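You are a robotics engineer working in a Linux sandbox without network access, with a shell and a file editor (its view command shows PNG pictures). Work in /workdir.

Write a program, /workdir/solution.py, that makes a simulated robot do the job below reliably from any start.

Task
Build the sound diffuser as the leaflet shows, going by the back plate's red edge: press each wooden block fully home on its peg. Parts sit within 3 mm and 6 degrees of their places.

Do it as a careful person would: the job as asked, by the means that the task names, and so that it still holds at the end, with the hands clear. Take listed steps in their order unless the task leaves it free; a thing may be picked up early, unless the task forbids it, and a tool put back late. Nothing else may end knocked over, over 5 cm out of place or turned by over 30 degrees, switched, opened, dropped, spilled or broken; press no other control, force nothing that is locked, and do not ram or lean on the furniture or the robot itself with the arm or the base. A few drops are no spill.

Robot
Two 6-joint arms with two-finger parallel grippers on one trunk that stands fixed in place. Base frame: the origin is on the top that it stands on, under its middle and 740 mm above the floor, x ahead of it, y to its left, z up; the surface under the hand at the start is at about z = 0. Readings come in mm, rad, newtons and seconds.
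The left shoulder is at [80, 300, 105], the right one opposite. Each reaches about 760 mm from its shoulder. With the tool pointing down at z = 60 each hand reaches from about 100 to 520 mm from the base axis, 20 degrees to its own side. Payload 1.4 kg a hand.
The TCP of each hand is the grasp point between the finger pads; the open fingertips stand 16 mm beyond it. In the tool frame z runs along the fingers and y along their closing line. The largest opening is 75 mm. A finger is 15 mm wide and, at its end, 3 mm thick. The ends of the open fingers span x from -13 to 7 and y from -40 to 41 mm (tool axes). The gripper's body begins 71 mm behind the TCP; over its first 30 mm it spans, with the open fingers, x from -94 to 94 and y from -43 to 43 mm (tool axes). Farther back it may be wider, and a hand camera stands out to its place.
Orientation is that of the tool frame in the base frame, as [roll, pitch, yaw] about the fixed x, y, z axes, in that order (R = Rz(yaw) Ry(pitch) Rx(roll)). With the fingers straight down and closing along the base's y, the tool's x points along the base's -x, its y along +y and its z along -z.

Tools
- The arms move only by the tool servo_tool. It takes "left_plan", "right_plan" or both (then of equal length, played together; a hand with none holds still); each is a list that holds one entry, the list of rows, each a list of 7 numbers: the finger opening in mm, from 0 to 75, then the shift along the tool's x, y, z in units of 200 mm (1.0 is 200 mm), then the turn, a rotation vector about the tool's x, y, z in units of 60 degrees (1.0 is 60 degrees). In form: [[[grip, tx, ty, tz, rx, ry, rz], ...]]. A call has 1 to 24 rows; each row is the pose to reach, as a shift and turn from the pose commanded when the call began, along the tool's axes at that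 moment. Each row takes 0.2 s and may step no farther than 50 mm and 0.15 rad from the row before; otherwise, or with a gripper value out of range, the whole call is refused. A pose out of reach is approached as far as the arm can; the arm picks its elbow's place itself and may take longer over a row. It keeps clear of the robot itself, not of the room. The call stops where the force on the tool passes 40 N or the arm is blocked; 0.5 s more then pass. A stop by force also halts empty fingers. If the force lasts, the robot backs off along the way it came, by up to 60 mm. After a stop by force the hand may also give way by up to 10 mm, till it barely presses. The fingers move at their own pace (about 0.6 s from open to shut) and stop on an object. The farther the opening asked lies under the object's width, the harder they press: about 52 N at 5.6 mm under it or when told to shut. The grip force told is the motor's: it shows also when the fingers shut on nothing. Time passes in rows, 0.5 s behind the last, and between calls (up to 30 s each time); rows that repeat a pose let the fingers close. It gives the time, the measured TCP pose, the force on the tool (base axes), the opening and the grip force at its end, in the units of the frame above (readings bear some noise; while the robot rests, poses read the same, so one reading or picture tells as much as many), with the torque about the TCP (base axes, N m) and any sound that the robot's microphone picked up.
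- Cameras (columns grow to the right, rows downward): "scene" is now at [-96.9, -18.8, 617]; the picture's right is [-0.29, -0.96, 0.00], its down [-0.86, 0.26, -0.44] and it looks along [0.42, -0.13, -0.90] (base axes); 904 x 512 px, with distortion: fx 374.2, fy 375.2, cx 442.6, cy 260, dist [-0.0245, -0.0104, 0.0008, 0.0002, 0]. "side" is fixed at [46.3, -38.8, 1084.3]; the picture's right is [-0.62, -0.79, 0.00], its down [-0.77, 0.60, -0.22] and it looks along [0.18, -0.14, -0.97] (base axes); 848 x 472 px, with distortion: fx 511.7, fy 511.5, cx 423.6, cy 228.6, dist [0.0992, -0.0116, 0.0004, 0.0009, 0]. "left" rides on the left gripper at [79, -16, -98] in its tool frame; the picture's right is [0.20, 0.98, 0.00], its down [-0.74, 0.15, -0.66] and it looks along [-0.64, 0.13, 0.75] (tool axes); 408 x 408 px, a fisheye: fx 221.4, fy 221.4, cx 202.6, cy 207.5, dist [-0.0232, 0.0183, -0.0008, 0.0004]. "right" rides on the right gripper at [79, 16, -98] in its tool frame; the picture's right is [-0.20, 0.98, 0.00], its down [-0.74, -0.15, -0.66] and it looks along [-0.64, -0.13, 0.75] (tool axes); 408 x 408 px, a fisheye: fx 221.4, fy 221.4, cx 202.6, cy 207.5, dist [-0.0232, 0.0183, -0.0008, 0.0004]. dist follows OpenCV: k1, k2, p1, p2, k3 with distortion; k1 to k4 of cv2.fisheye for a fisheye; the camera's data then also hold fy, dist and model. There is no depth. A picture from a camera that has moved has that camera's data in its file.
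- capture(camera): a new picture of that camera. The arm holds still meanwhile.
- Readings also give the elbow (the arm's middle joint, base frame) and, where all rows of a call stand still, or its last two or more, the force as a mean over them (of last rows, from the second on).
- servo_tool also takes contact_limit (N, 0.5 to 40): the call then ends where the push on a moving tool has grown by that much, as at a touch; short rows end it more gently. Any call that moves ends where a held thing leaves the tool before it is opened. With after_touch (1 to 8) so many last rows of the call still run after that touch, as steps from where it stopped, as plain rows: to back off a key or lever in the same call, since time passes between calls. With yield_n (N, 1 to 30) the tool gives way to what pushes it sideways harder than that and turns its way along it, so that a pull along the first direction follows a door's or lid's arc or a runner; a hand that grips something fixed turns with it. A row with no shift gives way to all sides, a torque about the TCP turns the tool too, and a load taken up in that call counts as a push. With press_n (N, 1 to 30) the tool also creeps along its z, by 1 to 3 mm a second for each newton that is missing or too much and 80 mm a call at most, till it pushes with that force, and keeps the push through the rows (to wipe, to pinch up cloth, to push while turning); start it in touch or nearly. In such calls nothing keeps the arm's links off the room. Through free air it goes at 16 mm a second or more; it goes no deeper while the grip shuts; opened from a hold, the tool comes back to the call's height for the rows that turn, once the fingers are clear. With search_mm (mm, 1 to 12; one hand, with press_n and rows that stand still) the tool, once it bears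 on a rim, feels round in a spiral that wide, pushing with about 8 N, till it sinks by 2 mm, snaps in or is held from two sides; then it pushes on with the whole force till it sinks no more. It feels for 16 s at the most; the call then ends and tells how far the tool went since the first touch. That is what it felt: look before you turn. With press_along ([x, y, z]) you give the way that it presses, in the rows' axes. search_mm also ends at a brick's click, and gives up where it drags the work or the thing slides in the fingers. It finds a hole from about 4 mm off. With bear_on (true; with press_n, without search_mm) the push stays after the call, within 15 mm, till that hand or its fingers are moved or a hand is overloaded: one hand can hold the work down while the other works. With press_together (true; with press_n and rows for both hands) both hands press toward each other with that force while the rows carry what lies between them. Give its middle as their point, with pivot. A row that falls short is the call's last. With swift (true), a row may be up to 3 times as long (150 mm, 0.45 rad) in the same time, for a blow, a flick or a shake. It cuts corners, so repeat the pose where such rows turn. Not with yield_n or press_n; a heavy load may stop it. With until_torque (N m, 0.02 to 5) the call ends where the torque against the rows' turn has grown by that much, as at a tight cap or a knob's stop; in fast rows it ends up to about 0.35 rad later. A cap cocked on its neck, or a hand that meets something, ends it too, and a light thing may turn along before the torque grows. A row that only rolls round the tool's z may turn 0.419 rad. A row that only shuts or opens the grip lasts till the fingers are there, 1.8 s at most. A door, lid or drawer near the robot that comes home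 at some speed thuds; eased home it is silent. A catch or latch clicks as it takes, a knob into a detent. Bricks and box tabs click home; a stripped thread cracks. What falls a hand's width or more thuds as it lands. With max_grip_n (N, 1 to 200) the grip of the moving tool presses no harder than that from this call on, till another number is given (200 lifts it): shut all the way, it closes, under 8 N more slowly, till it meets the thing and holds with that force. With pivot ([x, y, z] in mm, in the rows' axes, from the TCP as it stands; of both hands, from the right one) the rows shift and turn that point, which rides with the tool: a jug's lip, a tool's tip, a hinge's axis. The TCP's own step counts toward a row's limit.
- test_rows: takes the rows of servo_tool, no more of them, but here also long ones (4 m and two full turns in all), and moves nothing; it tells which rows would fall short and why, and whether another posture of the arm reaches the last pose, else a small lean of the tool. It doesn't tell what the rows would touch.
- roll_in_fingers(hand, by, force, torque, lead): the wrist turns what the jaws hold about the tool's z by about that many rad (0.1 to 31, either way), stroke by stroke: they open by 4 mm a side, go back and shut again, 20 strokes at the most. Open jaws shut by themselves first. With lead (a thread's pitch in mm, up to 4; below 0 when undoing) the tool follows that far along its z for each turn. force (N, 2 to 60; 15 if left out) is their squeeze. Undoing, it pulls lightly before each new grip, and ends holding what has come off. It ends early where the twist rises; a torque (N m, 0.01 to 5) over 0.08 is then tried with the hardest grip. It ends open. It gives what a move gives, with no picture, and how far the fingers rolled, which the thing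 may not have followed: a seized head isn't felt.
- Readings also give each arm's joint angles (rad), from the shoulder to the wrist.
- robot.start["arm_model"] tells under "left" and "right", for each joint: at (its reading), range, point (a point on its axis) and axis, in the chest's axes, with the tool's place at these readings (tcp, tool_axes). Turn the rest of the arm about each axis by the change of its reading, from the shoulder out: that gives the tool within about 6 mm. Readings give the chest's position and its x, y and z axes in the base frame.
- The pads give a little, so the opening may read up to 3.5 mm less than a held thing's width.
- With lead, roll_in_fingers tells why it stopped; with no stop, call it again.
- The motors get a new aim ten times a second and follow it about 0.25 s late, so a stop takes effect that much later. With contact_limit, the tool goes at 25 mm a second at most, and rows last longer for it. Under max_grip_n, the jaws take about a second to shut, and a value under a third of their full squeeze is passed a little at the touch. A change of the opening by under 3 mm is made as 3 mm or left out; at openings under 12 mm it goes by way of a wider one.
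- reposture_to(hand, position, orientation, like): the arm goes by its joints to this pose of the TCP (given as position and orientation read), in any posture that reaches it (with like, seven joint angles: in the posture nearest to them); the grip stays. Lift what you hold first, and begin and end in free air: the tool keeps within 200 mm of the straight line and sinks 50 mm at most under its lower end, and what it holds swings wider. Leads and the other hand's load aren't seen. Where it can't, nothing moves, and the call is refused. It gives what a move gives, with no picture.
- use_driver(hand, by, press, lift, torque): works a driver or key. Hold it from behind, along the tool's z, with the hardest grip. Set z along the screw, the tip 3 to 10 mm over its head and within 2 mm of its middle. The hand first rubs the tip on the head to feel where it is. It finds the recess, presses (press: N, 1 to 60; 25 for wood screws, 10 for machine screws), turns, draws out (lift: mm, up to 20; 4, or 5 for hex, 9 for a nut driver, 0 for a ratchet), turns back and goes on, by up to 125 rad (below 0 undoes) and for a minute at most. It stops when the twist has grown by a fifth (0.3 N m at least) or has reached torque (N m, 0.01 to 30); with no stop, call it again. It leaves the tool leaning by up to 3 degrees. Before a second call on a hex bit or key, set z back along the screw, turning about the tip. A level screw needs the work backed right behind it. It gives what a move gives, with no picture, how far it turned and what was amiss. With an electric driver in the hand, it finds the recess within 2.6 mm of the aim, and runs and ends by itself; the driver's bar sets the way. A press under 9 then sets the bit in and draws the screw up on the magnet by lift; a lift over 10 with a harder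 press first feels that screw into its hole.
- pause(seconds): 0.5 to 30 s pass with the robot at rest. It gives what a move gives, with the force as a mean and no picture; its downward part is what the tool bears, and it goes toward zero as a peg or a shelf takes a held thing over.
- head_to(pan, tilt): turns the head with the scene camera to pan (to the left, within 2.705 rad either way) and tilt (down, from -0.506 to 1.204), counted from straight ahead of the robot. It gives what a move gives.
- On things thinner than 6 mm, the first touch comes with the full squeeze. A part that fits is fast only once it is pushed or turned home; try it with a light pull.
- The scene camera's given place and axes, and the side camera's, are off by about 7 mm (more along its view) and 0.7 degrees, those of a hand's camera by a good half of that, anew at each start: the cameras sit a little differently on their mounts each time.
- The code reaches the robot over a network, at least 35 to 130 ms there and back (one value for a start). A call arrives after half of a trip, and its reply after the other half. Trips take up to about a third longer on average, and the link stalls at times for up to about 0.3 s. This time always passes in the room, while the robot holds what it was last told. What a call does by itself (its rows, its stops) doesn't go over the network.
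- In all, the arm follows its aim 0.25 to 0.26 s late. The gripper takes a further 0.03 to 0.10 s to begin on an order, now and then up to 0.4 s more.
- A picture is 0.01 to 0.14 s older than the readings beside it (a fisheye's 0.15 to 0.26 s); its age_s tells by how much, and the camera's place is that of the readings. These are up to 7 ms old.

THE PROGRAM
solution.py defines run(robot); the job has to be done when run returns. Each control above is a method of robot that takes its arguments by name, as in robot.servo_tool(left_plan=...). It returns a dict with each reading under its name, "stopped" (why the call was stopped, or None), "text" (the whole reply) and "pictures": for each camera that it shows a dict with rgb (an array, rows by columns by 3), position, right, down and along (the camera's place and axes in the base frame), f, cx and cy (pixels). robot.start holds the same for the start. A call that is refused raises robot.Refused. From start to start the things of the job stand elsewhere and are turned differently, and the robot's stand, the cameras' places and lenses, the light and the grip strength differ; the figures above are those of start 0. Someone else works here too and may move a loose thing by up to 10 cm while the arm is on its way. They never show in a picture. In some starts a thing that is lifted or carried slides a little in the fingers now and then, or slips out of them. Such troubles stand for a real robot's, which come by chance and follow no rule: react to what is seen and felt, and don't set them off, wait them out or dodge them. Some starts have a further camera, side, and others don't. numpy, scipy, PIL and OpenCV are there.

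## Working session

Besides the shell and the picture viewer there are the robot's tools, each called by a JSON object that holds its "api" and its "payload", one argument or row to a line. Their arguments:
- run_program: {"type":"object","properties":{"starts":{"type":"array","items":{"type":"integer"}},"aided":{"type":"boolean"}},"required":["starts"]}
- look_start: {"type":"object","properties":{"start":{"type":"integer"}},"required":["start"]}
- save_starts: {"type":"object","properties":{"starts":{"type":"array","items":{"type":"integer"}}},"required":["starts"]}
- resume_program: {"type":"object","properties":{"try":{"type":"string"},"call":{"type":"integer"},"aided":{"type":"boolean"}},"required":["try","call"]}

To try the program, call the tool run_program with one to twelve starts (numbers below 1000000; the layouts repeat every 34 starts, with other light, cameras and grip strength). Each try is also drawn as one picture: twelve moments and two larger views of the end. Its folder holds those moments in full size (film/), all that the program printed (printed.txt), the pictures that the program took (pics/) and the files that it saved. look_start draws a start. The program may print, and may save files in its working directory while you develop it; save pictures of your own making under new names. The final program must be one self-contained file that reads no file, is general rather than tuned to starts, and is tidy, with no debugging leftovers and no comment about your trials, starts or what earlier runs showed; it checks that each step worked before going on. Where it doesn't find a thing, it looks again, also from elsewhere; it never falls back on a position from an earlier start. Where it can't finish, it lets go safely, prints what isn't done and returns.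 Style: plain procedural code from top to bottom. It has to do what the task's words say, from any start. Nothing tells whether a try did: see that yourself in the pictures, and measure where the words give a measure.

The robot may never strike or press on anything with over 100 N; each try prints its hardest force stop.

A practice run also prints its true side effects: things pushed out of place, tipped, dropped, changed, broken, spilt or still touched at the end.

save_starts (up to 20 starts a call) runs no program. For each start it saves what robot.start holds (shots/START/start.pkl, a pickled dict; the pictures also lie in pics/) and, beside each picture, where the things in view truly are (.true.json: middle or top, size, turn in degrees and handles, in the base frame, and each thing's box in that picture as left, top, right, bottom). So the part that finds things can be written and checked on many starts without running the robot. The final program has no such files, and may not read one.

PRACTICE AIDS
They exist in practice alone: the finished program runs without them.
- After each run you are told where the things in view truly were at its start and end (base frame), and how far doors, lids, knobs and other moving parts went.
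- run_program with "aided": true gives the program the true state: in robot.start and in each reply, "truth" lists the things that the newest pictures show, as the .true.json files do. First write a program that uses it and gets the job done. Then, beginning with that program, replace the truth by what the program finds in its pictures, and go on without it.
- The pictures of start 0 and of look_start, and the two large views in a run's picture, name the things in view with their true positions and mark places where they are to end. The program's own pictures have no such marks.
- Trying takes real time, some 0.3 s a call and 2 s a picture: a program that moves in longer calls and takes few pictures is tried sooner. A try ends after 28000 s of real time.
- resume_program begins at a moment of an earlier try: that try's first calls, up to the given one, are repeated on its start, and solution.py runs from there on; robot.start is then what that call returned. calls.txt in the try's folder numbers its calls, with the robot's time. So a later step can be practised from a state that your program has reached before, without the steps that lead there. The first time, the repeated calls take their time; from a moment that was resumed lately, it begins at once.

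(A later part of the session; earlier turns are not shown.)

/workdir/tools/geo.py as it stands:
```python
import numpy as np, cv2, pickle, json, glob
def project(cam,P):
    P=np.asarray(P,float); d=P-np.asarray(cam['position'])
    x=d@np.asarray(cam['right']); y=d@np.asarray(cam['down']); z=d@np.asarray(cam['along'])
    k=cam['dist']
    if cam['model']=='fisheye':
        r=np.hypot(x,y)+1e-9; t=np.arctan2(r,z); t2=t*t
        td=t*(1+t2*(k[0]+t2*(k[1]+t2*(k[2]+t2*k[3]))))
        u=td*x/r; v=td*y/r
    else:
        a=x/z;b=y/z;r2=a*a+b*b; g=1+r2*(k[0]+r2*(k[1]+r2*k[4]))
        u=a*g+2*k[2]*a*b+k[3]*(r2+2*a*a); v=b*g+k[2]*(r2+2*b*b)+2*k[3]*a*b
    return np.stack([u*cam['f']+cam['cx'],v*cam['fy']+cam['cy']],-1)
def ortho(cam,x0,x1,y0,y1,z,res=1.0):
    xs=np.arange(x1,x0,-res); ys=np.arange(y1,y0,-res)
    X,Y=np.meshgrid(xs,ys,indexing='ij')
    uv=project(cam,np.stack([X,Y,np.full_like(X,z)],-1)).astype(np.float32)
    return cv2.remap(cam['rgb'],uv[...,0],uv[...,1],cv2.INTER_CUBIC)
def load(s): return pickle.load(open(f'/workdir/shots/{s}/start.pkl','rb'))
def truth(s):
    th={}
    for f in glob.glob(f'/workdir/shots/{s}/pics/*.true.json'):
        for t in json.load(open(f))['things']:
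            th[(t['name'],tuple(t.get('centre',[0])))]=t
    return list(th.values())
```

```bash
cd /workdir && cat src/50_look.py src/55_survey.py src/60_plan.py
```

```text
# ---------------------------------------------------------------- looking

FINGER_HULL = np.array([(6, 0, 16), (-8, 0, 16), (6, 3, 16), (6, 24, -58), (6, 24, -75), (6, 0, -75),
                        (-56, 0, -70), (-56, 24, -70)], float)
BODY_HULL = corners(span_box("robot", np.eye(4), (-60, -60, -150), (8, 60, -66)))
FLIP = frame(rot(np.pi * EX), (0, 0, 0))


def mean_support(boxes):
    return sum(b["support"] * b["shown"] for b in boxes) / (sum(b["shown"] for b in boxes) + 10)


def blot_fingers(view, width):
    for side in (1, -1):
        blot(view, (FINGER_HULL + (0, width / 2, 0)) * (1, side, 1), 5)


def scene_view(job):
    """A picture from the head, placed by the back plate; None if that isn't in it."""
    view = make_view(job["robot"].capture(camera="scene")["pictures"]["scene"])
    for arm in job["arms"].values():
        for box in arm_boxes(arm, true_joints(arm)):
            blot(view, corners(box), 2)
    if job["plate"] is None:
        job["plate"] = find_plate(view)
    if job["plate"] is None:
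        return None
    built = built_boxes(job)
    white = board_colour(view, job["plate"], built)
    if white is None:
        return None
    read_colours(view, white)
    view["cov"] = spread(9, 0.9)
    aim_view(view, built, [], 5, 500)
    view["cov"] = fit([view], built, [], (4, 2.5, 1.5))[0]
    return view


def hand_view(job, arm):
    """A picture from a hand, in the tool's frame. A held block is measured in it."""
    view = make_view(job["robot"].capture(camera=arm["hand"])["pictures"][arm["hand"]])
    arm["read"] = view["pose"] @ inv(arm["mount"])
    view["pose"] = true_mount(arm)
    blot(view, BODY_HULL, 5)
    if arm["white"] is not None:
        read_colours(view, arm["white"])
    if arm["held"] is not None:
        measure_held(arm, view)
        blot(view, corners(arm["held"]), 3)
    blot_fingers(view, arm["width"])
    return view


def measure_held(arm, view):
    held = arm["held"]
    held["cov"] = spread(5, (3, 6, 3))
    fit([view], [held], [], (6, 4, 2.5, 1.5))
    note_socket(view, held, [])


def look(job, arm, loose=True):
    """Correct the arm's errors, and the places of the loose blocks, by a picture from its hand.

    Returns the view, or None if the picture doesn't match what should be there.
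    """
    view = hand_view(job, arm)
    guess, slopes = camera_guess(arm)
    prior = slopes @ arm["cov"] @ slopes.T + spread(0.3, 0.08)
    view["pose"], idle = guess, other_arm(job, arm)
    for box in arm_boxes(idle, true_joints(idle)):
        blot(view, corners(box), 2)
    own = arm_boxes(arm, true_joints(arm))
    others = own[:1] + own[4:7] + ([] if loose else job["blocks"])
    if arm["white"] is None:
        white = board_colour(view, job["plate"], built_boxes(job) + job["blocks"])
        read_colours(view, view["rgb"].mean((0, 1)) if white is None else white)
    for doubt, reach, count in ((1, 4, 150), (2, 7, 1200), (8, 7, 1200))[arm["white"] is None:]:
        built, blocks = built_boxes(job), [dict(b) for b in job["blocks"] if loose]
        view.update(pose=guess, cov=doubt * prior + spread(1, 0.2))
        aim_view(view, built + blocks, others, reach, count)
        view.update(guess=guess, cov=doubt * prior)
        posterior, *block_covs = fit([view], built + blocks, others, (5, 3, 2, 1.5))
        if mean_support(built + blocks) > 0.45:
            break
    else:
        return None
    arm["cov"] *= doubt
    learn_errors(arm, slopes, offset(view["pose"], guess), doubt * prior, posterior)
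    view["cov"] = posterior
    if arm["white"] is None:
        arm["white"] = board_colour(view, job["plate"], built + blocks)
    for box in own[:1] + own[4:7]:
        blot(view, corners(box), 2)
    for block, seen, cov in zip(job["blocks"], blocks, block_covs):
        block["shown"], block["support"] = seen["shown"], seen["support"]
        if seen["support"] > 0.4:
            block["pose"], block["cov"] = seen["pose"], cov + spread((1, 1, 0.2), (0.2, 0.2, 1))
            note_socket(view, block, built + [b for b in job["blocks"] if b is not block])
    return view


def end_faces(block):
    """Middles and normals of a block's socket end and top."""
    normals = np.array([-1, 1])[:, None] * block["pose"][:3, 2]
    return block["pose"][:3, 3] + normals * block["half"][2], normals


def note_socket(view, block, others):
    """Add what a picture tells about which end has the dark socket; the block's z is turned to suit."""
    square = np.array([(x, y, 0) for x in (-1, 0, 1) for y in (-1, 0, 1)]) @ block["pose"][:3, :3].T
    for sign, middle, normal in zip((1, -1), *end_faces(block)):
        way = view["pose"][:3, 3] - middle
        size = (way @ normal) / (way @ way) * view["focal"][0] * SIDE
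        points = middle + np.vstack([3.5 * square, 14.5 * np.delete(square, 4, 0)])
        seen = in_sight(view, points, others)
        if size > 7 and seen[:9].all() and seen[9:].sum() > 4:
            light = np.log(interpolate(view["rgb"], project(view, points)).mean(1) + 4)
            darker = np.median(light[9:][seen[9:]]) - np.median(light[:9])
            block["socket"] += sign * np.clip((darker - 0.15) / 0.15, -0.8, 1.5) * min((size - 5) / 12, 1.5)
    if block["socket"] < 0:
        block["pose"], block["socket"] = block["pose"] @ FLIP, -block["socket"]


def sight_quality(view, points, normals):
    way = view["pose"][:3, 3] - points
    distance = np.linalg.norm(way, axis=-1)
    return np.clip((way * normals).sum(-1) / distance - 0.15, 0, 0.6) * np.minimum(view["focal"][0] / distance, 1.2) ** 2


def find_lookout(job, arm, points, normals, weights):
    """A free tool pose from which the hand's camera sees the points well, and its worth."""
    joints = job["random"].uniform((-1.8, -1.1, 0.7, -0.3, -1.1, -1.9), (1.8, 1.2, 2.7, 1.4, 1.1, 1.9), (20000, 6))
    tools = fk(arm["hand"], joints)
    able = (np.abs(tools[:, 2, 3] - 160) < 90) & (tools[:, 2, 2] < -0.4) & (reach_room(arm, joints) > 0.12)
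    able &= (np.abs(tools[:, 0, 3] - 270) < 230) & (np.abs(tools[:, 1, 3] - job["plate"][1, 3]) < 450)
    joints, tools = joints[able], base_shift(arm) @ tools[able]
    idle = other_arm(job, arm)
    room, own = arm_room(arm, joints, arm["grip"], obstacles(job) + arm_boxes(idle, idle["parked"]))
    joints, tools = (a[(room > (45 if arm["white"] is None else 30)) & (own > 20)] for a in (joints, tools))
    lens = dict(make_view(job["robot"].start["pictures"][arm["hand"]]), pose=true_mount(arm))
    blot(lens, BODY_HULL, 15)
    blot_fingers(lens, arm["grip"])
    lens["usable"] = cv2.erode(lens["usable"], np.ones((25, 25)))
    known = built_boxes(job) + job["blocks"]
    marks = np.array([box["pose"][:3, 3] + box["half"][2] * EZ for box in known])
    local = (np.vstack([points, marks]) - tools[:, None, :3, 3]) @ tools[:, :3, :3]
    framed = nearest(lens["usable"], project(lens, local))
    worth = np.array([weights * sight_quality(dict(lens, pose=tool @ lens["pose"]), points, normals) for tool in tools])
    worth = worth * framed[:, :len(points)] * np.minimum(framed[:, len(points):].sum(1, keepdims=True) / 8, 1) ** 2
    best = (0, None)
    for i in np.argsort(-worth.sum(1))[:40]:
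        own = arm_boxes(arm, joints[i])
        clear = ray_entry((tools[i] @ lens["pose"])[:3, 3], points + 2 * normals, known + own[:1] + own[4:7]).min(1) > 1
        best = max(best, (worth[i] @ clear, tools[i]), key=lambda pair: pair[0])
    return best


def search_points(job):
    """Places where a loose block may be, weighted by how likely that is."""
    x, y = np.meshgrid(np.arange(-225, 200, 35.0), np.arange(-385, 460, 35.0))
    on_board = (np.abs(x) < 180) & (np.abs(y) < 360) & (np.abs(y) > 120)
    return apply(job["plate"], np.c_[x.ravel(), y.ravel(), np.full(x.size, 35)]), np.where(on_board, 1, 0.2).ravel()


def next_lookout(job, arm, views):
    """Look from a hand at what the views so far have shown least. Returns the views with the new one."""
    points, weights = search_points(job)
    normals = np.tile(EZ, (len(points), 1))
    seen = sum(sight_quality(v, points, normals) * in_sight(v, points, built_boxes(job) + job["blocks"]) for v in views)
    tool = find_lookout(job, arm, points, normals, weights / (0.15 + seen) ** 2)[1]
    view = look(job, arm) if tool is not None and park(job, other_arm(job, arm)) and travel(job, arm, tool) else None
    return views + [view] if view else views


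def rise(job, arm, height):
    """Lift the tool straight up by a height, or as far as the arm allows."""
    tool = true_tool(arm)
    tools = np.array([shift(h * EZ) @ tool for h in np.linspace(height, 0, 12)])
    able = reach_room(arm, joints_for(arm, tools)) > min(0.03, reach_room(arm, true_joints(arm)) - 0.01)
    return glide(job, arm, tools[able.argmax()], 25, 0)


def survey(job, views):
    """Find the loose blocks anew in the given views and in new ones from the head and from both hands."""
    job["surveyed"] = False
    for arm in job["arms"].values():
        if true_tool(arm)[2, 3] < 150:
            rise(job, arm, 170 - true_tool(arm)[2, 3])
        park(job, arm)
    scene = scene_view(job)
    if scene:
        job["leaflet"], views = find_leaflet(scene, job["plate"]), views + [scene]
    job["blocks"] = find_blocks(job, views)
    for count, hand in enumerate(("left", "right", "right", "right", "left", "right")):
        views = next_lookout(job, job["arms"][hand], views)
        job["blocks"] = find_blocks(job, views)
        if count >= 2 and len(job["blocks"]) + len(job["done"]) == len(CELLS):
            break
    for block in job["blocks"]:
        for view in views:
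            note_socket(view, block, built_boxes(job) + [b for b in job["blocks"] if b is not block])
    job["surveyed"] = True
    return views


def inspect_ends(job, block):
    """Look at an end of a block to learn where its socket is, and at other doubtful ends on the way."""
    blocks = [b for b in job["blocks"] if b["socket"] < 1]
    points, normals = (np.concatenate(part) for part in zip(*map(end_faces, blocks)))
    weights = np.repeat([1 if b is block else 0.25 for b in blocks], 2)
    worth, tool, arm = max([find_lookout(job, arm, points, normals, weights) + (arm,) for arm in job["arms"].values()],
                           key=lambda choice: choice[0] * (0.6 if is_parked(choice[2]) else 1))
    block["inspected"] += 1
    if worth > 0 and park(job, other_arm(job, arm)) and travel(job, arm, tool):
        look(job, arm)


def begin(robot):
    """Find the back plate and the leaflet; None if they aren't to be seen."""
    job = {"robot": robot, "arms": {hand: make_arm(robot.start, hand) for hand in HANDS}, "plate": None,
           "blocks": [], "done": [], "avoid": [], "surveyed": False, "random": np.random.default_rng(0)}
    for pan, tilt in ((-0.3, 1.05), (0.1, 1.1), (-0.6, 1.0), (0.5, 1.0), (0.0, 0.8)):
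        take_readings(job, robot.head_to(pan=pan, tilt=tilt))
        view = scene_view(job)
        if view:
            job["leaflet"] = find_leaflet(view, job["plate"])
            return job
    return None
# ---------------------------------------------------------------- choosing grasps and places

PICK_WIDTH, RELEASE_WIDTH = 60.0, 53.0
LEANS = np.arange(-180, 180, 10) * DEG
QUARTERS = np.array([frame(rot(k * 90 * DEG * EZ), (0, 0, 0)) for k in range(4)])


@functools.lru_cache(maxsize=None)
def grasp_table(kind):
    """Tool poses in a block's frame, at its top, middle and socket and from all round, and their costs."""
    end = LENGTH[kind] / 2 - min(10, LENGTH[kind] / 4)
    tools = np.array([frame(tool_axes(0, lean), (0, 0, z)) @ shift((0, 0, -8)) for z in (end, 0, -end) for lean in LEANS])
    balls = np.vstack([BODY_BALLS, CAMERA_BALLS])
    points = balls[:, :3] @ tools[:, :3, :3].transpose(0, 2, 1) + tools[:, None, :3, 3]
    room = (box_distance(points, make_block(kind, np.eye(4))) - balls[:, 3]).min(1)
    inward = np.sign(tools[:, 2, 3].round(3)) * np.tile(np.cos(LEANS), 3)
    return tools, np.where((room > 8) & (inward > -0.4), np.exp(-room / 8) + 0.1 * (inward != 0) * (1 - inward), np.inf)


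def tool_costs(job, arm, tools, width, boxes, lift, margin=0.5):
    """Cost of each tool pose, reached from straight above: it grows as room runs short."""
    idle = other_arm(job, arm)
    boxes = boxes + [dict(box, half=box["half"] + 10) for box in arm_boxes(idle, idle["parked"])]
    costs = np.full(tools.shape[:-2], np.inf)
    able = (tools[..., 2, 2] < -0.3) & (np.abs(tools[..., 2, 1]) < 0.45)
    joints = joints_for(arm, tools[able])
    slack = np.minimum(reach_room(arm, joints), reach_room(arm, joints_for(arm, shift(lift * EZ) @ tools[able])) + 0.02)
    enough = slack > 0.06 + 0.02 * margin
    able[able], joints, slack = enough, joints[enough], slack[enough]
    room, own = arm_room(arm, joints, width, boxes)
    cost = (2 * np.exp(-np.clip(room, 0, 30) / 3) + np.exp(-slack / 0.1) + np.exp(-np.maximum(own, 0) / 10)
            + 0.4 * (1 + tools[able][:, 2, 2]))
    for hand, failed in job["avoid"]:
        cost += 1.5 * (hand == arm["hand"]) * (np.abs(joints - failed).max(1) < 0.15)
    costs[able] = np.where((room > margin) & (own > 3 * (margin - 0.5)), cost, np.inf)
    return costs


def grasp_costs(job, kind, poses, boxes):
    """Costs of holding a block that rests in the given poses, by pose, quarter turn, and hand with grasp."""
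    grasps, own_costs = grasp_table(kind)
    usable = np.isfinite(own_costs)
    tools = poses[:, None, None] @ QUARTERS[:, None] @ grasps[usable]
    costs = np.full((len(poses), 4, len(HANDS), len(grasps)), np.inf)
    for i, hand in enumerate(HANDS):
        costs[:, :, i, usable] = tool_costs(job, job["arms"][hand], tools, PICK_WIDTH, boxes, 40) + own_costs[usable]
    return costs.reshape(len(poses), 4, -1)


def entry_height(job, cell):
    """How far above its seat a block is clear of its neighbours and its peg."""
    heights = [LENGTH[DESIGN[r][c]] for r, c in job["done"] if max(abs(r - cell[0]), abs(c - cell[1])) == 1]
    return max(heights + [PEG_TOP - PLATE_TOP])


def seat_costs(job, cell, boxes):
    """Costs of pressing a block home, by quarter turn and hand with grasp."""
    grasps = grasp_table(DESIGN[cell[0]][cell[1]])[0]
    usable = np.nonzero((LEANS > -15 * DEG) & (LEANS < 45 * DEG))[0]
    tools = seat_pose(job, cell) @ QUARTERS[:, None] @ grasps[usable]
    costs = np.full((4, len(HANDS), len(grasps)), np.inf)
    for i, hand in enumerate(HANDS):
        far = np.linalg.norm(tools[..., :2, 3] - ARM_BASE[hand][:2], axis=-1) / 470
        costs[:, i, usable] = (tool_costs(job, job["arms"][hand], tools, RELEASE_WIDTH, boxes, entry_height(job, cell) + 15)
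                               + far ** 4 + 0.5 * (LEANS[usable] - 15 * DEG) ** 2)
    return costs.reshape(4, -1)


def resting_poses(job, kind, boxes, lying):
    """Free places on the board where a block can stand, or also lie."""
    x, y = np.meshgrid(np.arange(-95, 96, 10.0), np.arange(-330, 331, 10.0))
    points = apply(job["plate"], np.c_[x.ravel(), y.ravel(), np.full(x.size, BOARD_TOP + 10)])
    things = [box for box in boxes if box["kind"] != "board"]
    free = np.min([box_distance(points, box) for box in things], 0)
    turns = [(rot(yaw * DEG * EZ), LENGTH[kind] / 2) for yaw in (0, 30, 60)]
    turns += [(rot(yaw * DEG * EZ) @ rot(90 * DEG * EY), SIDE / 2) for yaw in range(0, 360, 30) if lying]
    poses = []
    while free.max() > 42:
        spot = points[np.where(free > 42, np.minimum(free, 100), 0).argmax()]
        free[np.linalg.norm(points - spot, axis=1) < 55] = 0
        poses += [frame(axes, np.r_[spot[:2], BOARD_TOP + height]) for axes, height in turns]
    poses = np.array(poses).reshape(-1, 4, 4)
    balls = block_balls(make_block(kind, np.eye(4)))
    points = balls[:, :3] @ poses[:, :3, :3].transpose(0, 2, 1) + poses[:, None, :3, 3]
    room = np.min([box_distance(points, box).min(1) - 7 for box in things], 0)
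    on_board = (np.abs(apply(inv(job["plate"]), points)[..., :2]) < np.array(BOARD_HALF) - 12).all((1, 2))
    return poses[(room > 12) & on_board]


def make_move(block, picks, choice, target, places, cost, cell=None):
    """A move of one block with the chosen hand and grasp, in the best quarter turns."""
    grasps = grasp_table(block["kind"])[0]
    grasp = grasps[choice % len(grasps)]
    turn = QUARTERS[picks[:, choice].argmin()]
    return {"block": block, "hand": HANDS[choice // len(grasps)], "grasp": turn @ grasp, "cell": cell, "cost": cost,
            "target": target @ QUARTERS[places[:, choice].argmin()] @ inv(turn)}


def plan_block(job, block, cell, stops):
    """First move of the cheapest way of a block to a cell, putting it down at most so often on the way."""
    kind, boxes = block["kind"], obstacles(job, block)
    picks, seats = grasp_costs(job, kind, block["pose"][None], boxes)[0], seat_costs(job, cell, boxes)
    pick, to_go = picks.min(0), seats.min(0)
    if stops and np.isfinite(pick).any():
        poses = resting_poses(job, kind, boxes, stops > 2)
        if len(poses):
            rests = grasp_costs(job, kind, poses, boxes)
            rest = rests.min(1)
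            for _ in range(stops):
                by_way_of = rest + 0.8 + (rest + to_go).min(1)[:, None]
                to_go = np.minimum(seats.min(0), by_way_of.min(0))
    choice = (pick + to_go).argmin()
    cost = pick[choice] + to_go[choice]
    if to_go[choice] < seats[:, choice].min():
        spot = by_way_of[:, choice].argmin()
        return make_move(block, picks, choice, poses[spot], rests[spot], cost)
    return make_move(block, picks, choice, seat_pose(job, cell), seats, cost, cell)


def plan_aside(job, block, wanted):
    """The cheapest move of a block out of the way of the wanted one."""
    boxes = obstacles(job, block)
    picks = grasp_costs(job, block["kind"], block["pose"][None], boxes)[0]
    poses = resting_poses(job, block["kind"], boxes, True)
    poses = poses[np.linalg.norm(poses[:, :2, 3] - wanted["pose"][:2, 3], axis=1) > 130]
    if not len(poses):
        return {"cost": np.inf}
    rests = grasp_costs(job, block["kind"], poses, boxes)
    totals = picks.min(0) + rests.min(1) + 0.7 * (poses[:, 2, 2] < 0.5)[:, None]
    spot, choice = np.unravel_index(totals.argmin(), totals.shape)
    return make_move(block, picks, choice, poses[spot], rests[spot], totals.min())


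def plan_move(job, cell):
    """The next move toward filling a cell, or None if there is none."""
    wanted = [b for b in job["blocks"] if b["kind"] == DESIGN[cell[0]][cell[1]]]
    best = {"cost": np.inf}
    for stops, enough in ((0, 1.9), (2, 4.0), (3, 5.0)):
        best = min([best] + [plan_block(job, b, cell, stops) for b in wanted], key=lambda move: move["cost"])
        if best["cost"] < enough:
            return best
    for block in wanted:
        for other in job["blocks"]:
            if other is not block and np.linalg.norm(other["pose"][:2, 3] - block["pose"][:2, 3]) < 150:
                rest = dict(job, blocks=[b for b in job["blocks"] if b is not other])
                later = plan_block(rest, block, cell, 3)["cost"] + 0.8
                if later < best["cost"]:
                    aside = plan_aside(job, other, block)
                    best = min(best, dict(aside, cost=aside["cost"] + later), key=lambda move: move["cost"])
    return best if np.isfinite(best["cost"]) else None


def plan_put_down(job, arm):
    """The easiest place to put down the block in a hand, as it is held; None if there is none."""
    boxes = obstacles(job)
    poses = (resting_poses(job, arm["held"]["kind"], boxes, True)[:, None] @ QUARTERS).reshape(-1, 4, 4)
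    poses = np.concatenate([poses, poses @ FLIP])
    costs = tool_costs(job, arm, poses @ inv(arm["held"]["pose"]), PICK_WIDTH, boxes, 40) + 0.7 * (1 - poses[:, 2, 2])
    return poses[costs.argmin()] if np.isfinite(costs).any() else None
```

```bash
cd /workdir && cat src/70_work.py; cat exp/trace.py exp/spy.py
```

```text
# ---------------------------------------------------------------- handling blocks

JOINT_STIFFNESS = np.array([80.0, 80.0, 80.0, 10.0, 10.0, 10.0]) * 1000
PRESS_FORCES = (26, 36, 48, 65)


def hover_height(job, arm, tool, least):
    """How far above a pose the hand is clear of the things around it."""
    heights = np.arange(least, least + 121, 10.0)
    joints = joints_for(arm, np.array([shift(h * EZ) @ tool for h in heights]))
    room, own = arm_room(arm, joints, arm["grip"] if arm["held"] is None else SIDE, obstacles(job), arm["held"])
    worth = np.minimum(room, 40) + np.minimum(own - 10, 0) - 0.12 * heights
    return heights[np.where(reach_room(arm, joints) > 0.06, worth, -1e3 - heights).argmax()]


def avoid(job, arm, tool):
    job["avoid"].append((arm["hand"], joints_for(arm, tool)))
    return False


def come_over(job, arm, tool, least):
    """Travel to a place above a pose, and make sure that the arm can go down from there."""
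    if not travel(job, arm, shift(hover_height(job, arm, tool, least) * EZ) @ tool):
        return avoid(job, arm, tool)
    retake_aim(job, arm)
    path = joints_for(arm, np.array(between(true_tool(arm), tool, 40, 0.2)))
    reply = job["robot"].test_rows(**as_rows(arm, aims_along(arm, path)[:24]))
    return "fall short" not in reply["text"] or avoid(job, arm, tool)


def go_up(job, arm):
    return rise(job, arm, hover_height(job, arm, true_tool(arm), 40))


def holds(arm):
    return abs(arm["width"] - SIDE) < 3.5


def squareness(pose):
    """How far a block in the tool's frame is from lying centred and flat between the pads."""
    axes = pose[:3, :3]
    normal = axes[:, np.abs(axes[1]).argmax()]
    return np.r_[pose[:3, 3] @ normal, normal[0], normal[2]] * np.sign(normal[1])


def learn_mount(arm):
    """Correct the camera's mount by the held block, which the pads have centred."""
    seen = inv(true_mount(arm)) @ arm["held"]["pose"]
    miss, slopes = -squareness(arm["held"]["pose"]), np.zeros((3, len(ERROR_SIGMA)))
    for i, step in enumerate(np.eye(6) * 1e-3):
        slopes[:, 18 + i] = (squareness(nudge(arm["mount"], arm["errors"][18:24] + step) @ seen) + miss) / 1e-3
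    prior = slopes @ arm["cov"] @ slopes.T + np.diag([1.2, 1.5 * DEG, 1.5 * DEG]) ** 2
    if miss @ np.linalg.solve(prior, miss) < 12:
        learn_errors(arm, slopes, miss, prior, np.zeros((3, 3)))


def pick_up(job, arm, block, grasp):
    """Take a block. Tells whether all went as expected; it is left alone if its socket proves to be at the other end."""
    arm["grip"], axis = PICK_WIDTH, block["pose"][:3, 2]
    if not come_over(job, arm, block["pose"] @ grasp, 35):
        return True
    for height in (30, 0):
        if height and (true_tool(arm) - block["pose"] @ grasp)[2, 3] < 45:
            continue
        job["doubted"] = look(job, arm)
        if job["doubted"] is None or (block["shown"] > 6 and block["support"] < 0.5):
            return avoid(job, arm, block["pose"] @ grasp)
        job["doubted"] = None
        if block["pose"][:3, 2] @ axis < 0:
            return go_up(job, arm)
        if not glide(job, arm, shift(height * EZ) @ block["pose"] @ grasp, 12):
            return avoid(job, arm, block["pose"] @ grasp)
    tool = block["pose"] @ grasp
    for _ in range(2):
        if np.linalg.norm(true_tool(arm)[:3, 3] - tool[:3, 3]) > 2.8:
            glide(job, arm, tool)
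    if np.linalg.norm(true_tool(arm)[:3, 3] - tool[:3, 3]) < 6:
        set_grip(job, arm, 0)
    if not holds(arm):
        set_grip(job, arm, PICK_WIDTH)
        return avoid(job, arm, tool)
    held = inv(tool) @ block["pose"]
    held[[0, 2], 3] = (inv(true_tool(arm)) @ block["pose"])[[0, 2], 3]
    arm["held"] = dict(block, pose=held)
    job["blocks"] = [b for b in job["blocks"] if b is not block]
    if not go_up(job, arm) or not holds(arm):
        return False
    hand_view(job, arm)
    if arm["held"]["support"] > 0.6:
        learn_mount(arm)
    return True


def as_held(arm, target):
    """The tool's pose that brings the held block to a target, turned by the quarter nearest to how it was."""
    return target @ inv(arm["held"]["pose"])


def usable(job, arm, target, width):
    return np.isfinite(tool_costs(job, arm, as_held(arm, target)[None], width, obstacles(job), 20, -2.0))[0]


def put_down(job, arm, target):
    """Set the held block down on the board."""
    if not come_over(job, arm, as_held(arm, target), 30):
        return False
    for height in (10, -1):
        look(job, arm)
        if not usable(job, arm, target, PICK_WIDTH):
            return avoid(job, arm, as_held(arm, target))
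        if not glide(job, arm, shift(height * EZ) @ as_held(arm, target), 12 if height > 0 else 4):
            return False
    for _ in range(2):
        gap = (true_tool(arm) - as_held(arm, target))[2, 3]
        if gap > 1.5:
            glide(job, arm, shift(-2 * EZ) @ as_held(arm, target))
    if gap > 7 or not holds(arm):
        return avoid(job, arm, as_held(arm, target))
    pose = target.copy()
    pose[:2, 3] = (true_tool(arm) @ arm["held"]["pose"])[:2, 3]
    job["blocks"].append(dict(arm["held"], pose=pose, cov=spread((3, 3, 0.5), (0.5, 0.5, 4))))
    arm["held"] = None
    set_grip(job, arm, PICK_WIDTH)
    return go_up(job, arm)


def foot_of(arm):
    return arm["held"]["pose"] @ shift(-arm["held"]["half"][2] * EZ)


def foot_miss(arm, seat):
    """The step from where the held block's foot is to where it is to go."""
    return offset(seat @ shift(-arm["held"]["half"][2] * EZ), true_tool(arm) @ foot_of(arm))


def line_up(job, arm, seat, height, tolerance):
    """Bring the held block to a height over its seat, and steer it till the camera sees it square over the peg."""
    goal = shift(height * EZ) @ seat
    if not glide(job, arm, as_held(arm, goal), 10):
        return False
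    for _ in range(6):
        if look(job, arm, False) is None or arm["held"]["support"] < 0.4:
            return False
        miss = foot_miss(arm, goal)
        tilt = np.linalg.norm(miss[3:5])
        if miss[2] < -6.5:
            return False
        if np.linalg.norm(miss[:2]) < tolerance and abs(miss[5]) < 1.4 * tolerance * DEG and tilt < 2 * DEG:
            return True
        joints = true_joints(arm)
        weights = np.array([1, 1, 0.1, 30, 30, 60])
        reluctance = np.diag([40, 400, 400, 25, 25, 8] if tilt < 1.7 * DEG and miss[2] < 3 else np.zeros(6))
        slopes = np.vstack([weights[:, None] * jacobian(arm["hand"], joints, foot_of(arm)), reluctance])
        if not follow(job, arm, [joints + np.linalg.lstsq(slopes, np.r_[weights * miss, np.zeros(6)])[0]], 2):
            return False
    return True


def bear_down(job, arm, point):
    """Press straight down with a point of the tool, harder and harder till something snaps; then ease off."""
    aim, joints = arm["aim"], ik(arm["hand"], arm["aim"])
    per_newton = jacobian(arm["hand"], joints, point)[2] / JOINT_STIFFNESS
    for before, force in zip((0,) + PRESS_FORCES, PRESS_FORCES):
        before = before if arm["aim"] is not arm["read"] else 0
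        forces = np.r_[np.linspace(before, force, 4 if force < 40 else 2)[1:], force, force]
        reply = play(job, arm, fk(arm["hand"], joints - forces[:, None] * per_newton))
        if "snap" in str(reply.get("heard")) or true_tool(arm)[2, 3] < 20:
            break
    if arm["aim"] is not arm["read"]:
        play(job, arm, [aim, aim])
    return "snap" in str(reply.get("heard"))


def tamp(job, arm, cell):
    """Press a block that is on its peg home with the shut fingertips."""
    top = seat_pose(job, cell) @ shift(LENGTH[DESIGN[cell[0]][cell[1]]] / 2 * EZ)
    tool = frame(true_tool(arm)[:3, :3], top[:3, 3]) @ shift((0, 0, -17))
    set_grip(job, arm, 0)
    if glide(job, arm, shift(12 * EZ) @ tool) and look(job, arm) and glide(job, arm, tool, 4):
        bear_down(job, arm, shift((0, 0, 16)))
    go_up(job, arm)
    set_grip(job, arm, PICK_WIDTH)


def seat_error(job, view, cell):
    """How many mm a block is from its seat in a view; 0 where the view can't tell."""
    seat = seat_pose(job, cell)
    block = make_block(DESIGN[cell[0]][cell[1]], seat, spread((3, 3, 5), 3))
    rest = dict(job, done=[c for c in job["done"] if c != cell])
    fit([dict(view, cov=None)], [block], built_boxes(rest) + job["blocks"], (5, 3, 1.5))
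    if block["shown"] < 8:
        return 0
    return np.linalg.norm(block["pose"][:3, 3] - seat[:3, 3]) if block["support"] > 0.35 else np.inf


def press_home(job, arm, cell, seat):
    """Lower the held block between its neighbours onto its peg, press it home and let go."""
    if not come_over(job, arm, as_held(arm, seat), entry_height(job, cell) + 15):
        return False
    look(job, arm, False)
    beside = {LENGTH[DESIGN[r][c]] for r, c in job["done"] if max(abs(r - cell[0]), abs(c - cell[1])) == 1}
    stages = [(h + 7, 1.8) for h in sorted(beside, reverse=True)] + [(14.5, 1.0)]
    for attempt in range(4):
        if not holds(arm) or not usable(job, arm, seat, RELEASE_WIDTH):
            return False
        height = -foot_miss(arm, seat)[2]
        if (all(line_up(job, arm, seat, h, tolerance) for h, tolerance in stages if h < height + 4)
                and glide(job, arm, as_held(arm, seat), 3) and foot_miss(arm, seat)[2] > -6):
            break
        rise(job, arm, 16)
    else:
        return avoid(job, arm, as_held(arm, seat))
    snapped = bear_down(job, arm, foot_of(arm))
    arm["held"] = None
    job["done"].append(cell)
    set_grip(job, arm, RELEASE_WIDTH)
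    retake_aim(job, arm)
    glide(job, arm, shift(hover_height(job, arm, true_tool(arm), 40) * EZ) @ true_tool(arm), 15, 3)
    if snapped:
        return True
    view = look(job, arm)
    if view is None or seat_error(job, view, cell) > 7:
        job["done"].remove(cell)
        return False
    tamp(job, arm, cell)
    return True


def let_go(job, arm):
    """Free a hand after a setback; a block that it still holds is put down where there is room."""
    for _ in range(3):
        if arm["held"] is not None and holds(arm):
            go_up(job, arm)
            hand_view(job, arm)
            target = plan_put_down(job, arm)
            if target is not None:
                put_down(job, arm, target)
    if arm["held"] is not None and holds(arm):
        drop = corners(dict(arm["held"], pose=true_tool(arm) @ arm["held"]["pose"]))[:, 2].min() - BOARD_TOP
        glide(job, arm, shift(-drop * EZ) @ true_tool(arm), 6)
    arm["held"] = None
    set_grip(job, arm, PICK_WIDTH)
    go_up(job, arm)


def carry_out(job, move):
    """Make one move. Tells whether the blocks are still where they are thought to be."""
    arm, block = job["arms"][move["hand"]], move["block"]
    if block["socket"] < 1 and block["pose"][2, 2] < 0.7 and block["inspected"] < 2:
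        inspect_ends(job, block)
        return True
    went_well = park(job, other_arm(job, arm)) and pick_up(job, arm, block, move["grasp"])
    if went_well and arm["held"] is not None:
        went_well = press_home(job, arm, move["cell"], move["target"]) if move["cell"] else put_down(job, arm, move["target"])
    if not went_well:
        let_go(job, arm)
    return went_well


def build(job):
    """Fill the cells step by step, the far ones of each step first."""
    survey(job, [])
    for cell in [(r, c) for kind in STEPS for r, c in CELLS if DESIGN[r][c] == kind]:
        setbacks = 0
        for _ in range(24):
            move = plan_move(job, cell)
            job["doubted"] = None
            if move is None or not carry_out(job, move):
                setbacks += 1
                survey(job, [job["doubted"]] if job["doubted"] else [])
            if cell in job["done"] or setbacks > 5:
                break
        if cell not in job["done"]:
            return


def run(robot):
    job = begin(robot)
    if job is None:
        print("Not done: the back plate wasn't found.")
        return
    build(job)
    for arm in job["arms"].values():
        park(job, arm)
    left = [cell for cell in CELLS if cell not in job["done"]]
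    if left:
        print("Not done: no block is home at (row, column)", left)
def _plan(r,job,cell):
    if r is None: say('PLAN',cell,None); return
    b=r['block']; say('PLAN',cell,b['kind'],b['pose'][:3,3].round(),'z',b['pose'][:3,2].round(1),'sock %.1f'%b['socket'],r['hand'],'cost %.1f'%r['cost'],'lean %.0f'%(np.arccos(-(b['pose']@r['grasp'])[2,2])/DEG),'->',r['cell'] or (r['target'][:3,3].round(),r['target'][:3,2].round(1)),'lean %.0f'%(np.arccos(-(r['target']@r['grasp'])[2,2])/DEG))
wrap('plan_move',_plan)
def simple(name): wrap(name,lambda r,*a,**k: say('',name,r if not isinstance(r,list) else len(r)))
for n in ('pick_up','put_down','press_home','bear_down','tamp','let_go','survey','inspect_ends','avoid','seat_error'): simple(n)
def _line(r,job,arm,seat,height,tol): say('  line_up',height,r,fmt(foot_miss(arm,shift(height*EZ)@seat)))
wrap('line_up',_line)
def _glide(r,job,arm,tool,*a,**k): say('   glide',r,'off',fmt(offset(true_tool(arm),tool)),'push',motor_push(arm)/DEG,'F',arm['force'].round())
wrap('glide',_glide)
_run=run
def run(robot):
    try: _run(Spy(robot))
    finally:
        save()
        say('END',sorted(JOB[0]['done']))


import time, pickle, copy, sys, traceback
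np.set_printoptions(suppress=True,linewidth=200,precision=1)
LOG=[]; JOB=[None]; T0=time.time()
def snap():
    if JOB[0] is None: return None
    return copy.deepcopy({k:v for k,v in JOB[0].items() if k!='robot'})
def slim(r):
    e=dict(r)
    if 'pictures' in e: e['pictures']={k:{a:b for a,b in p.items() if a!='rgb'} for k,p in e['pictures'].items()}
    return e
class Spy:
    def __init__(s,robot): s.r=robot; s.start=robot.start; s.Refused=robot.Refused; s.t=0; LOG.append(dict(slim(robot.start),call='start',kw={}))
    def __getattr__(s,name):
        def f(**kw):
            t=time.time(); j=snap(); r=getattr(s.r,name)(**kw)
            e=slim(r); fr=sys._getframe(1); st=[]
            while fr and len(st)<9: st.append(fr.f_code.co_name); fr=fr.f_back
            e.update(call=name,kw=kw,job=j,real=time.time()-t,stack=[x for x in st if x not in('wrapped','<listcomp>')]); s.t=r.get('t',s.t)
            if r.get('stopped') or r.get('heard'): say('   !',name,e['stack'][:5],r.get('stopped'),r.get('heard'))
            LOG.append(e); return r
        return f
def say(*a):
    with open('trace.txt','a') as f: print('[%d t%.0f r%.0f]'%(len(LOG)-1,JOB[0]['robot'].t if JOB[0] else 0,time.time()-T0),*a,file=f)
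def fmt(o): return np.r_[o[:3],o[3:]/DEG]
def save(): pickle.dump(LOG,open('log.pkl','wb'))
def wrap(name,after):
    g=globals()[name]
    def wrapped(*a,**k):
        r=g(*a,**k); after(r,*a,**k); return r
    globals()[name]=wrapped
def _take(r,job,reply): JOB[0]=job
wrap('take_readings',_take)
def _learn(r,arm,slopes,miss,prior,post):
    LAST['miss']=miss; LAST['sd']=np.sqrt(np.diag(post))
    if len(miss)==3: say('  mount',miss/(1,DEG,DEG),fmt(arm['errors'][18:24]))
LAST={}
wrap('learn_errors',_learn)
def _sup(r,boxes): LAST['sup']=r; LAST['tries']=LAST.get('tries',0)+1
wrap('mean_support',_sup)
def _look(r,job,arm,loose=True):
    h=arm['held']
    say(' look',arm['hand'][0],'FAILED' if r is None else ('miss %s sd %s'%(fmt(LAST['miss']),fmt(LAST['sd']))),'sup %.2f/%d'%(LAST['sup'],LAST.pop('tries',0)),'' if h is None else 'held %s %.2f'%(h['pose'][:3,3],h.get('support',-1)))
wrap('look',_look)
def _travel(r,job,arm,tool,rest=3): say(' travel',arm['hand'][0],r,tool[:3,3].round(),'off',fmt(offset(true_tool(arm),tool)))
wrap('travel',_travel)
def _find(r,job,views): say(' found',len(r),'in',len(views),'least %.2f'%min([b['rating'] for b in r]+[9]))
wrap('find_blocks',_find)
```

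```bash
cd /workdir && cat tools/dev.py tools/tr.sh; ls tools runs exp
```

```text
import sys,glob,pickle,json,os,time
sys.path.insert(0,'/workdir/tools')
import numpy as np
np.set_printoptions(suppress=True,linewidth=200,precision=2)
for _f in sorted(glob.glob('/workdir/src/[0-9]*.py')): exec(compile(open(_f).read(),_f,'exec'))
from geo import load, truth
STARTS=[s for s in sorted(int(x) for x in os.listdir('/workdir/shots')) if os.path.exists(f'/workdir/shots/{s}/start.pkl')]
def plate_y(s): return {11:-60,22:-110,27:-110}.get(s%34,-160)
def tpose(t):
    R=rot([0,0,np.radians(t['yaw'])])
    if t['tilt']>45: R=R@rot([0,np.pi/2,0])
    return frame(R,t['centre'])
def tblocks(tr): return [make_block(t['name'].split()[0],tpose(t)) for t in tr if 'block' in t['name']]
def rpose(r,h): return frame(Rotation.from_euler('xyz',r[h+'_orientation']).as_matrix(),r[h+'_position'])
PAL=np.array([(120,220,240),(0,120,255),(160,160,0),(40,60,130),(0,0,255),(255,170,170),(70,70,70),(0,160,0)],float)
def labels(v): return np.clip(v['material']@PAL*(0.5+0.5*v['usable'][...,None]),0,255).astype(np.uint8)
def draw(v,boxes,others=[],k=2,col=(0,255,0),im=None,gain=1.0):
    if im is None: im=cv2.resize(np.clip(gain*v['rgb'][...,::-1]*(0.6+0.4*v['usable'][...,None]),0,255).astype(np.uint8),None,fx=k,fy=k,interpolation=cv2.INTER_CUBIC)
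    if boxes:
        e=visible_edges(v,boxes,others)
        for p in e['pixels'][e['seen']]: cv2.circle(im,(int((p[0]+.5)*k*16-8),int((p[1]+.5)*k*16-8)),8,col,-1,cv2.LINE_AA,4)
    return im
def grid(ims,cols,path='/workdir/v/a.png'):
    h=max(i.shape[0] for i in ims); w=max(i.shape[1] for i in ims); M=np.zeros((h*((len(ims)+cols-1)//cols),w*cols,3),np.uint8)
    for k,i in enumerate(ims): M[k//cols*h:k//cols*h+i.shape[0],k%cols*w:k%cols*w+i.shape[1]]=i
    cv2.imwrite(path,M)
def getlog(run):
    L=pickle.load(open(f'/workdir/runs/{run}/log.pkl','rb'))
    files=sorted((f for f in glob.glob(f'/workdir/runs/{run}/pics/*.png') if int(os.path.basename(f).split('_')[0])>0),key=lambda f:int(os.path.basename(f).split('_')[0]))
    caps=[e for e in L if e['call']=='capture']
    for e,f in zip(caps,files): e['file']=f
    return L
def pic(e):
    p=dict(e['pictures'][e['kw']['camera']]); p['rgb']=cv2.imread(e['file'])[...,::-1]; return p
class Fake:
    """replays one capture"""
    Refused=Exception
    def __init__(s,e): s.e=e
    def capture(s,camera): return {'pictures':{camera:pic(s.e)}}
def replay(e):
    import copy
    job=copy.deepcopy(e['job']); job['robot']=Fake(e); return job,job['arms'].get(e['kw']['camera'])
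def show(L,idx,cols=3,k=1.0):
    ims=[]
    for i in idx:
        im=cv2.resize(cv2.imread(L[i]['file']),None,fx=k,fy=k,interpolation=cv2.INTER_CUBIC); cv2.putText(im,str(i),(5,20),0,0.7,(0,255,255),2); ims.append(im)
    grid(ims,cols)
def near_truth(e,kind,xy):
    c=[t for t in e.get('truth') or [] if t['name'].startswith(kind) and 'block' in t['name']]
    if not c: return None
    return min(c,key=lambda t:np.linalg.norm(np.array(t['centre'][:2])-xy))
def dump(L,a,b,kind,xy,h='right'):
    for i in range(a,b):
        e=L[i]
        if e['call']=='servo_tool':
            t=near_truth(e,kind,np.array(xy))
            print(i,e['stack'][1],np.round(e[h+'_position'],1),np.round(e[h+'_contact_force'],0),np.round(e[h+'_moment'],1),e.get('heard') or '','STOP' if e['stopped'] else '',t and (t['centre'],t['yaw'],t['tilt']))
#!/bin/bash
# tr.sh run [from to [all]]
f=/workdir/runs/$1/trace.txt
if [ -z "$4" ]; then
awk -F'[][ ]' -v a=${2:-0} -v b=${3:-99999} '$2>=a && $2<=b' $f | grep -v "glide\|mount\|None snap\|bear_down True\|pick_up True\|put_down True\|press_home True\|line_up .* True\|travel . True\|let_go\|found" | grep -v " look . miss" | sed -E 's/ t[0-9]+ r[0-9]+//; s/array//g; s/ +/ /g; s/\. / /g; s/\.\]/]/g' | cut -c1-170
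else
awk -F'[][ ]' -v a=$2 -v b=$3 '$2>=a && $2<=b' $f | sed -E 's/ t[0-9]+ r[0-9]+//; s/array//g; s/ +/ /g; s/\. / /g; s/\.\]/]/g; s/ sd \[[^]]*\]//' | cut -c1-170
fi
exp:
base.py
base2.py
e1.py
e2.py
e3.py
e4.py
e5.py
e6.py
kin.py
short.py
spy.py
trace.py
vcore.py

runs:
002_start1
004_start0
005_start0
006_start0
007_start0
008_start0
009_start1
009_start11
010_start0
011_start0
012_start1
012_start11
012_start22
012_start25
012_start3
012_start5

tools:
build.sh
cal1.py
cal2.py
col.py
dev.py
dyn.py
evalseat.py
findtest.py
fine.py
geo.py
heldtest.py
hys.py
leaf.pkl
leaf.py
mont.py
own.py
plantest.py
showviews.py
sock.py
tr.sh
why.py
```

```bash
cd /workdir && tools/tr.sh 012_start25 36 50 all; tools/tr.sh 012_start25 232 248 all; cat tools/why.py; cat tools/own.py; cat tools/sock.py
```

```text
[36] bear_down True
[38] glide True off [ 1 -1.2 -2.3 -0.2 0.5 -0.2] push [-0.2 -1.4 -0.8 0.5 -0.7 0.3] F [ 1 1 -3]
[38] press_home True
[38] PLAN (1, 3) beige [ 279 -306 25] z [ 0 -0 1] sock 5.6 right cost 0.4 lean 10 -> (1, 3) lean 10
[39] travel r True [ 279 -304 94] off [ 5.5 -0 3.7 -0.3 -2 0.3]
[41] look r miss [ 0.4 0.8 -1.2 0.4 0.5 -0.1] sup 0.83/1 
[42] glide True off [-1.6 -0.1 -1.1 0.2 0.7 -0.4] push [ 0.3 0.9 0.6 -0.8 -0.8 0.4] F [-0 -1 2]
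[43] look r miss [-0 -0.2 -0.1 -0 0 -0.1] sup 0.79/1 
[44] glide True off [-5.3 -2.1 2.9 -1.4 1.6 -0.2] push [-0 1 1.2 -2.6 0.4 -0.1] F [1 1 7]
[45] glide True off [-4.7 -2.2 3.3 -1.8 1.5 -0.3] push [-1 0.9 2 -3.7 1.9 -1.5] F [ 2 5 11]
[46] glide True off [-4.4 -1.8 4.6 -1 0.2 0.4] push [-1.2 0.3 1.7 -2.8 2.4 -1.3] F [3 5 9]
[47] avoid False
[47] pick_up False
[49] glide True off [ 5.7 1.6 -2.7 1.9 -1.2 -0.2] push [-0.4 -0.7 -1.3 2.2 0.3 -0.5] F [ 0 2 -2]
[49] let_go None
[50] glide True off [ 4.2 -1 1.5 -0.1 -0.9 0 ] push [-0.3 0.9 -0.9 2.1 0.4 -0.4] F [-3 2 -2]
[232] travel r True [ 212 -140 112] off [-0.8 1.4 2.9 0.8 -0.5 0.1]
[233] look r miss [ 1.3 0.2 2 -0.8 0.1 -0.3] sup 0.80/1 
[233] inspect_ends None
[233] PLAN (3, 0) orange [ 129 -495 21] z [-0.9 -0.4 0 ] sock 0.1 right cost 1.8 lean 50 -> (3, 0) lean 40
[234] travel r True [ 112 -440 102] off [ 0.1 -1.6 -1.3 -0.3 -0.3 0.2]
[235] look r miss [ 0.8 2.4 -0.4 0.9 -0.6 -0.1] sup 0.79/1 
[235] inspect_ends None
[235] PLAN (3, 0) orange [ 129 -493 22] z [-0.9 -0.4 0 ] sock 1.0 right cost 1.6 lean 50 -> (3, 0) lean 40
[237] travel r True [ 110 -501 62] off [ 0.6 1.6 -0.2 0.5 0.3 0.1]
[239] look r miss [-0.3 1.4 -1.2 -0.6 -0.4 0.3] sup 0.74/1 
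[240] glide True off [ 0.3 3.1 13.2 1 -0.5 -0.2] push [-0.3 2.2 0.8 -3.8 -0.9 1.1] F [ 1 1 10]
[241] glide True off [ 0.6 2.4 13.2 1 -0.7 -0.3] push [ 0.5 3.1 1.2 -4.6 -1.2 1.3] F [-2 2 14]
[242] glide True off [ 0.6 1.9 13.3 0.9 -0.8 -0.4] push [ 0.6 3.1 1.6 -4.6 -1.6 1.5] F [-4 1 14]
[243] avoid False
[243] pick_up False
[245] glide True off [-2.9 -4.4 -6.7 -0.6 1.6 0.4] push [ 0.5 -1.3 -0.4 2.1 -0.7 0.8] F [-1 0 -1]
[245] let_go None
[246] glide True off [-0.3 -0.7 0.9 0.2 0.4 0.1] push [ 0.4 -1.2 -0.7 1.3 -0.4 0.4] F [-2 1 -2]
[247] travel r True [ 71 -564 200] off [-1.2 1.8 3.1 -0.3 -0.1 -0.3]
[248] found 6 in 1 least 0.68
import sys; sys.path.insert(0,'tools')
from dev import *
np.set_printoptions(precision=1)
def why(job,block,n=6):
    boxes=obstacles(job,block); g,oc=grasp_table(block['kind'])
    for h in HANDS:
        arm=job['arms'][h]; rows=[]
        for k in range(4):
            T=block['pose']@QUARTERS[k]@g; ok=np.isfinite(oc)&(T[:,2,2]<-0.3)&(np.abs(T[:,2,1])<0.45)
            if not ok.any(): continue
            q=joints_for(arm,T[ok]); sl=reach_room(arm,q); sl2=reach_room(arm,joints_for(arm,shift(40*EZ)@T[ok])); room,own=arm_room(arm,q,PICK_WIDTH,boxes)
            for a,b,c,d,e,i in zip(sl,sl2,room,own,q,np.nonzero(ok)[0]): rows.append((min((a-0.07)*100,(b-0.05)*100,c-0.5,d),k,i//36,LEANS[i%36]/DEG,a,b,c,d,e/DEG))
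        for r in sorted(rows,key=lambda r:-r[0])[:n]: print(h,'k%d pos%d lean%4.0f slack %.2f %.2f room %.1f own %.1f'%r[1:8],r[8])
if __name__=='__main__':
    L=getlog(sys.argv[1]); job=L[int(sys.argv[2])]['job']; xy=np.array([float(x) for x in sys.argv[3:5]])
    b=min(job['blocks'],key=lambda b:np.linalg.norm(b['pose'][:2,3]-xy)); print(b['kind'],b['pose'].round(2).tolist(),job['arms']['right']['errors'][[24,25]],job['arms']['right']['errors'][:6]/DEG); why(job,b)
import sys; sys.path.insert(0,'tools')
from dev import *
import re
np.set_printoptions(precision=0)
def parts(h,q,width):
    tool,(shoulder,elbow,pitch,wrist)=arm_chain(h,q); balls=hand_balls(h,width)
    hand=balls[:,:3]@tool[:,:3,:3].transpose(0,2,1)+tool[:,None,:3,3]; foot=ARM_BASE[h]
    girth=np.minimum(balls[:,3],10)+np.maximum(balls[:,3]-22,0)
    d=[(segment_distance(hand,a,b)-girth)-g for a,b,g in ((shoulder,elbow,52),(foot,foot+SHOULDER_UP*EZ,67),(0*EZ,100*EZ,55),(100*EZ,POLE_TOP,45))]
    return np.array([x.min(1) for x in d]).T, np.array([balls[x.argmin(1)] for x in d]).transpose(1,0,2)
if __name__=='__main__':
  for run in sys.argv[1:]:
    L=getlog(run); best=[]
    for i,e in enumerate(L):
        if e['call'] not in('servo_tool','test_rows') or e['job'] is None: continue
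        h='right' if 'right_plan' in e['kw'] else 'left'; arm=e['job']['arms'][h]
        rows=np.array(e['kw'][h+'_plan'][0]); A=np.array([arm['aim']]+[arm['aim']@frame(rot(r[4:]*60*DEG),r[1:4]*200) for r in rows])
        m=re.search(r"row (\d+): the arm would meet the robot's body; short by ([\d.]+) mm",e['text'])
        if m and 'bear_down' not in e['stack']:
            k=int(m.group(1)); step=offset(A[k],A[k-1]); back=float(m.group(2))/np.linalg.norm(step[:3])
            P=nudge(A[k],-step*min(back,1)); d,b=parts(h,ik(h,P)[None],rows[0,0])
            if (h,k,round(d.min())) not in best: best.append((h,k,round(d.min()))); print(run,i,h,'boundary',d[0],b[0][d[0].argmin()],'back %.2f'%back,'q',ik(h,P)/DEG,P[:3,3],'w',rows[0,0])
        elif not m and 'out of reach' not in e['text']:
            d,b=parts(h,ik(h,A[1:]),rows[0,0]); k=np.unravel_index(d.argmin(),d.shape)
            if d.min()<6: print(run,i,h,'   free',d[k[0]],b[k],e['stack'][1],'q',ik(h,A[1+k[0]])/DEG,'w',rows[0,0])
import sys; sys.path.insert(0,'tools')
import dev
from dev import *
OUT=[]; CUR={}
_ns=dev.note_socket
def spy(view,block,others):
    g=np.linspace(-21,21,43); X,Y=np.meshgrid(g,g)
    for sign,middle,normal in zip((1,-1),*end_faces(block)):
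        way=view['pose'][:3,3]-middle; size=(way@normal)/(way@way)*view['focal'][0]*SIDE
        if size<7: continue
        P=middle+np.stack([X,Y,0*X],-1)@block['pose'][:3,:3].T
        seen=in_sight(view,P.reshape(-1,3),others).reshape(43,43)
        if not seen[17:26,17:26].all(): continue
        OUT.append(dict(CUR,kind=block['kind'],sign=sign,size=size,seen=seen,rgb=interpolate(view['rgb'],project(view,P)).astype(np.uint8),held=not len(others),up=block['pose'][2,2],sock=block['socket'],sup=block.get('support',1),slant=(way@normal)/np.linalg.norm(way)))
    _ns(view,block,others)
dev.note_socket=spy
for run in sys.argv[2:]:
    L=getlog(run)
    for i,e in enumerate(L):
        if e['call']=='capture' and 'hand_view' in e['stack'] and e['job']['surveyed'] and ('line_up' not in e['stack'] or i%5==0):
            job,arm=replay(e); CUR.update(run=run,i=i)
            dev.look(job,arm,'press_home' not in e['stack']) if 'look' in e['stack'] else dev.hand_view(job,arm)
pickle.dump(OUT,open(sys.argv[1],'wb')); print(len(OUT))
```

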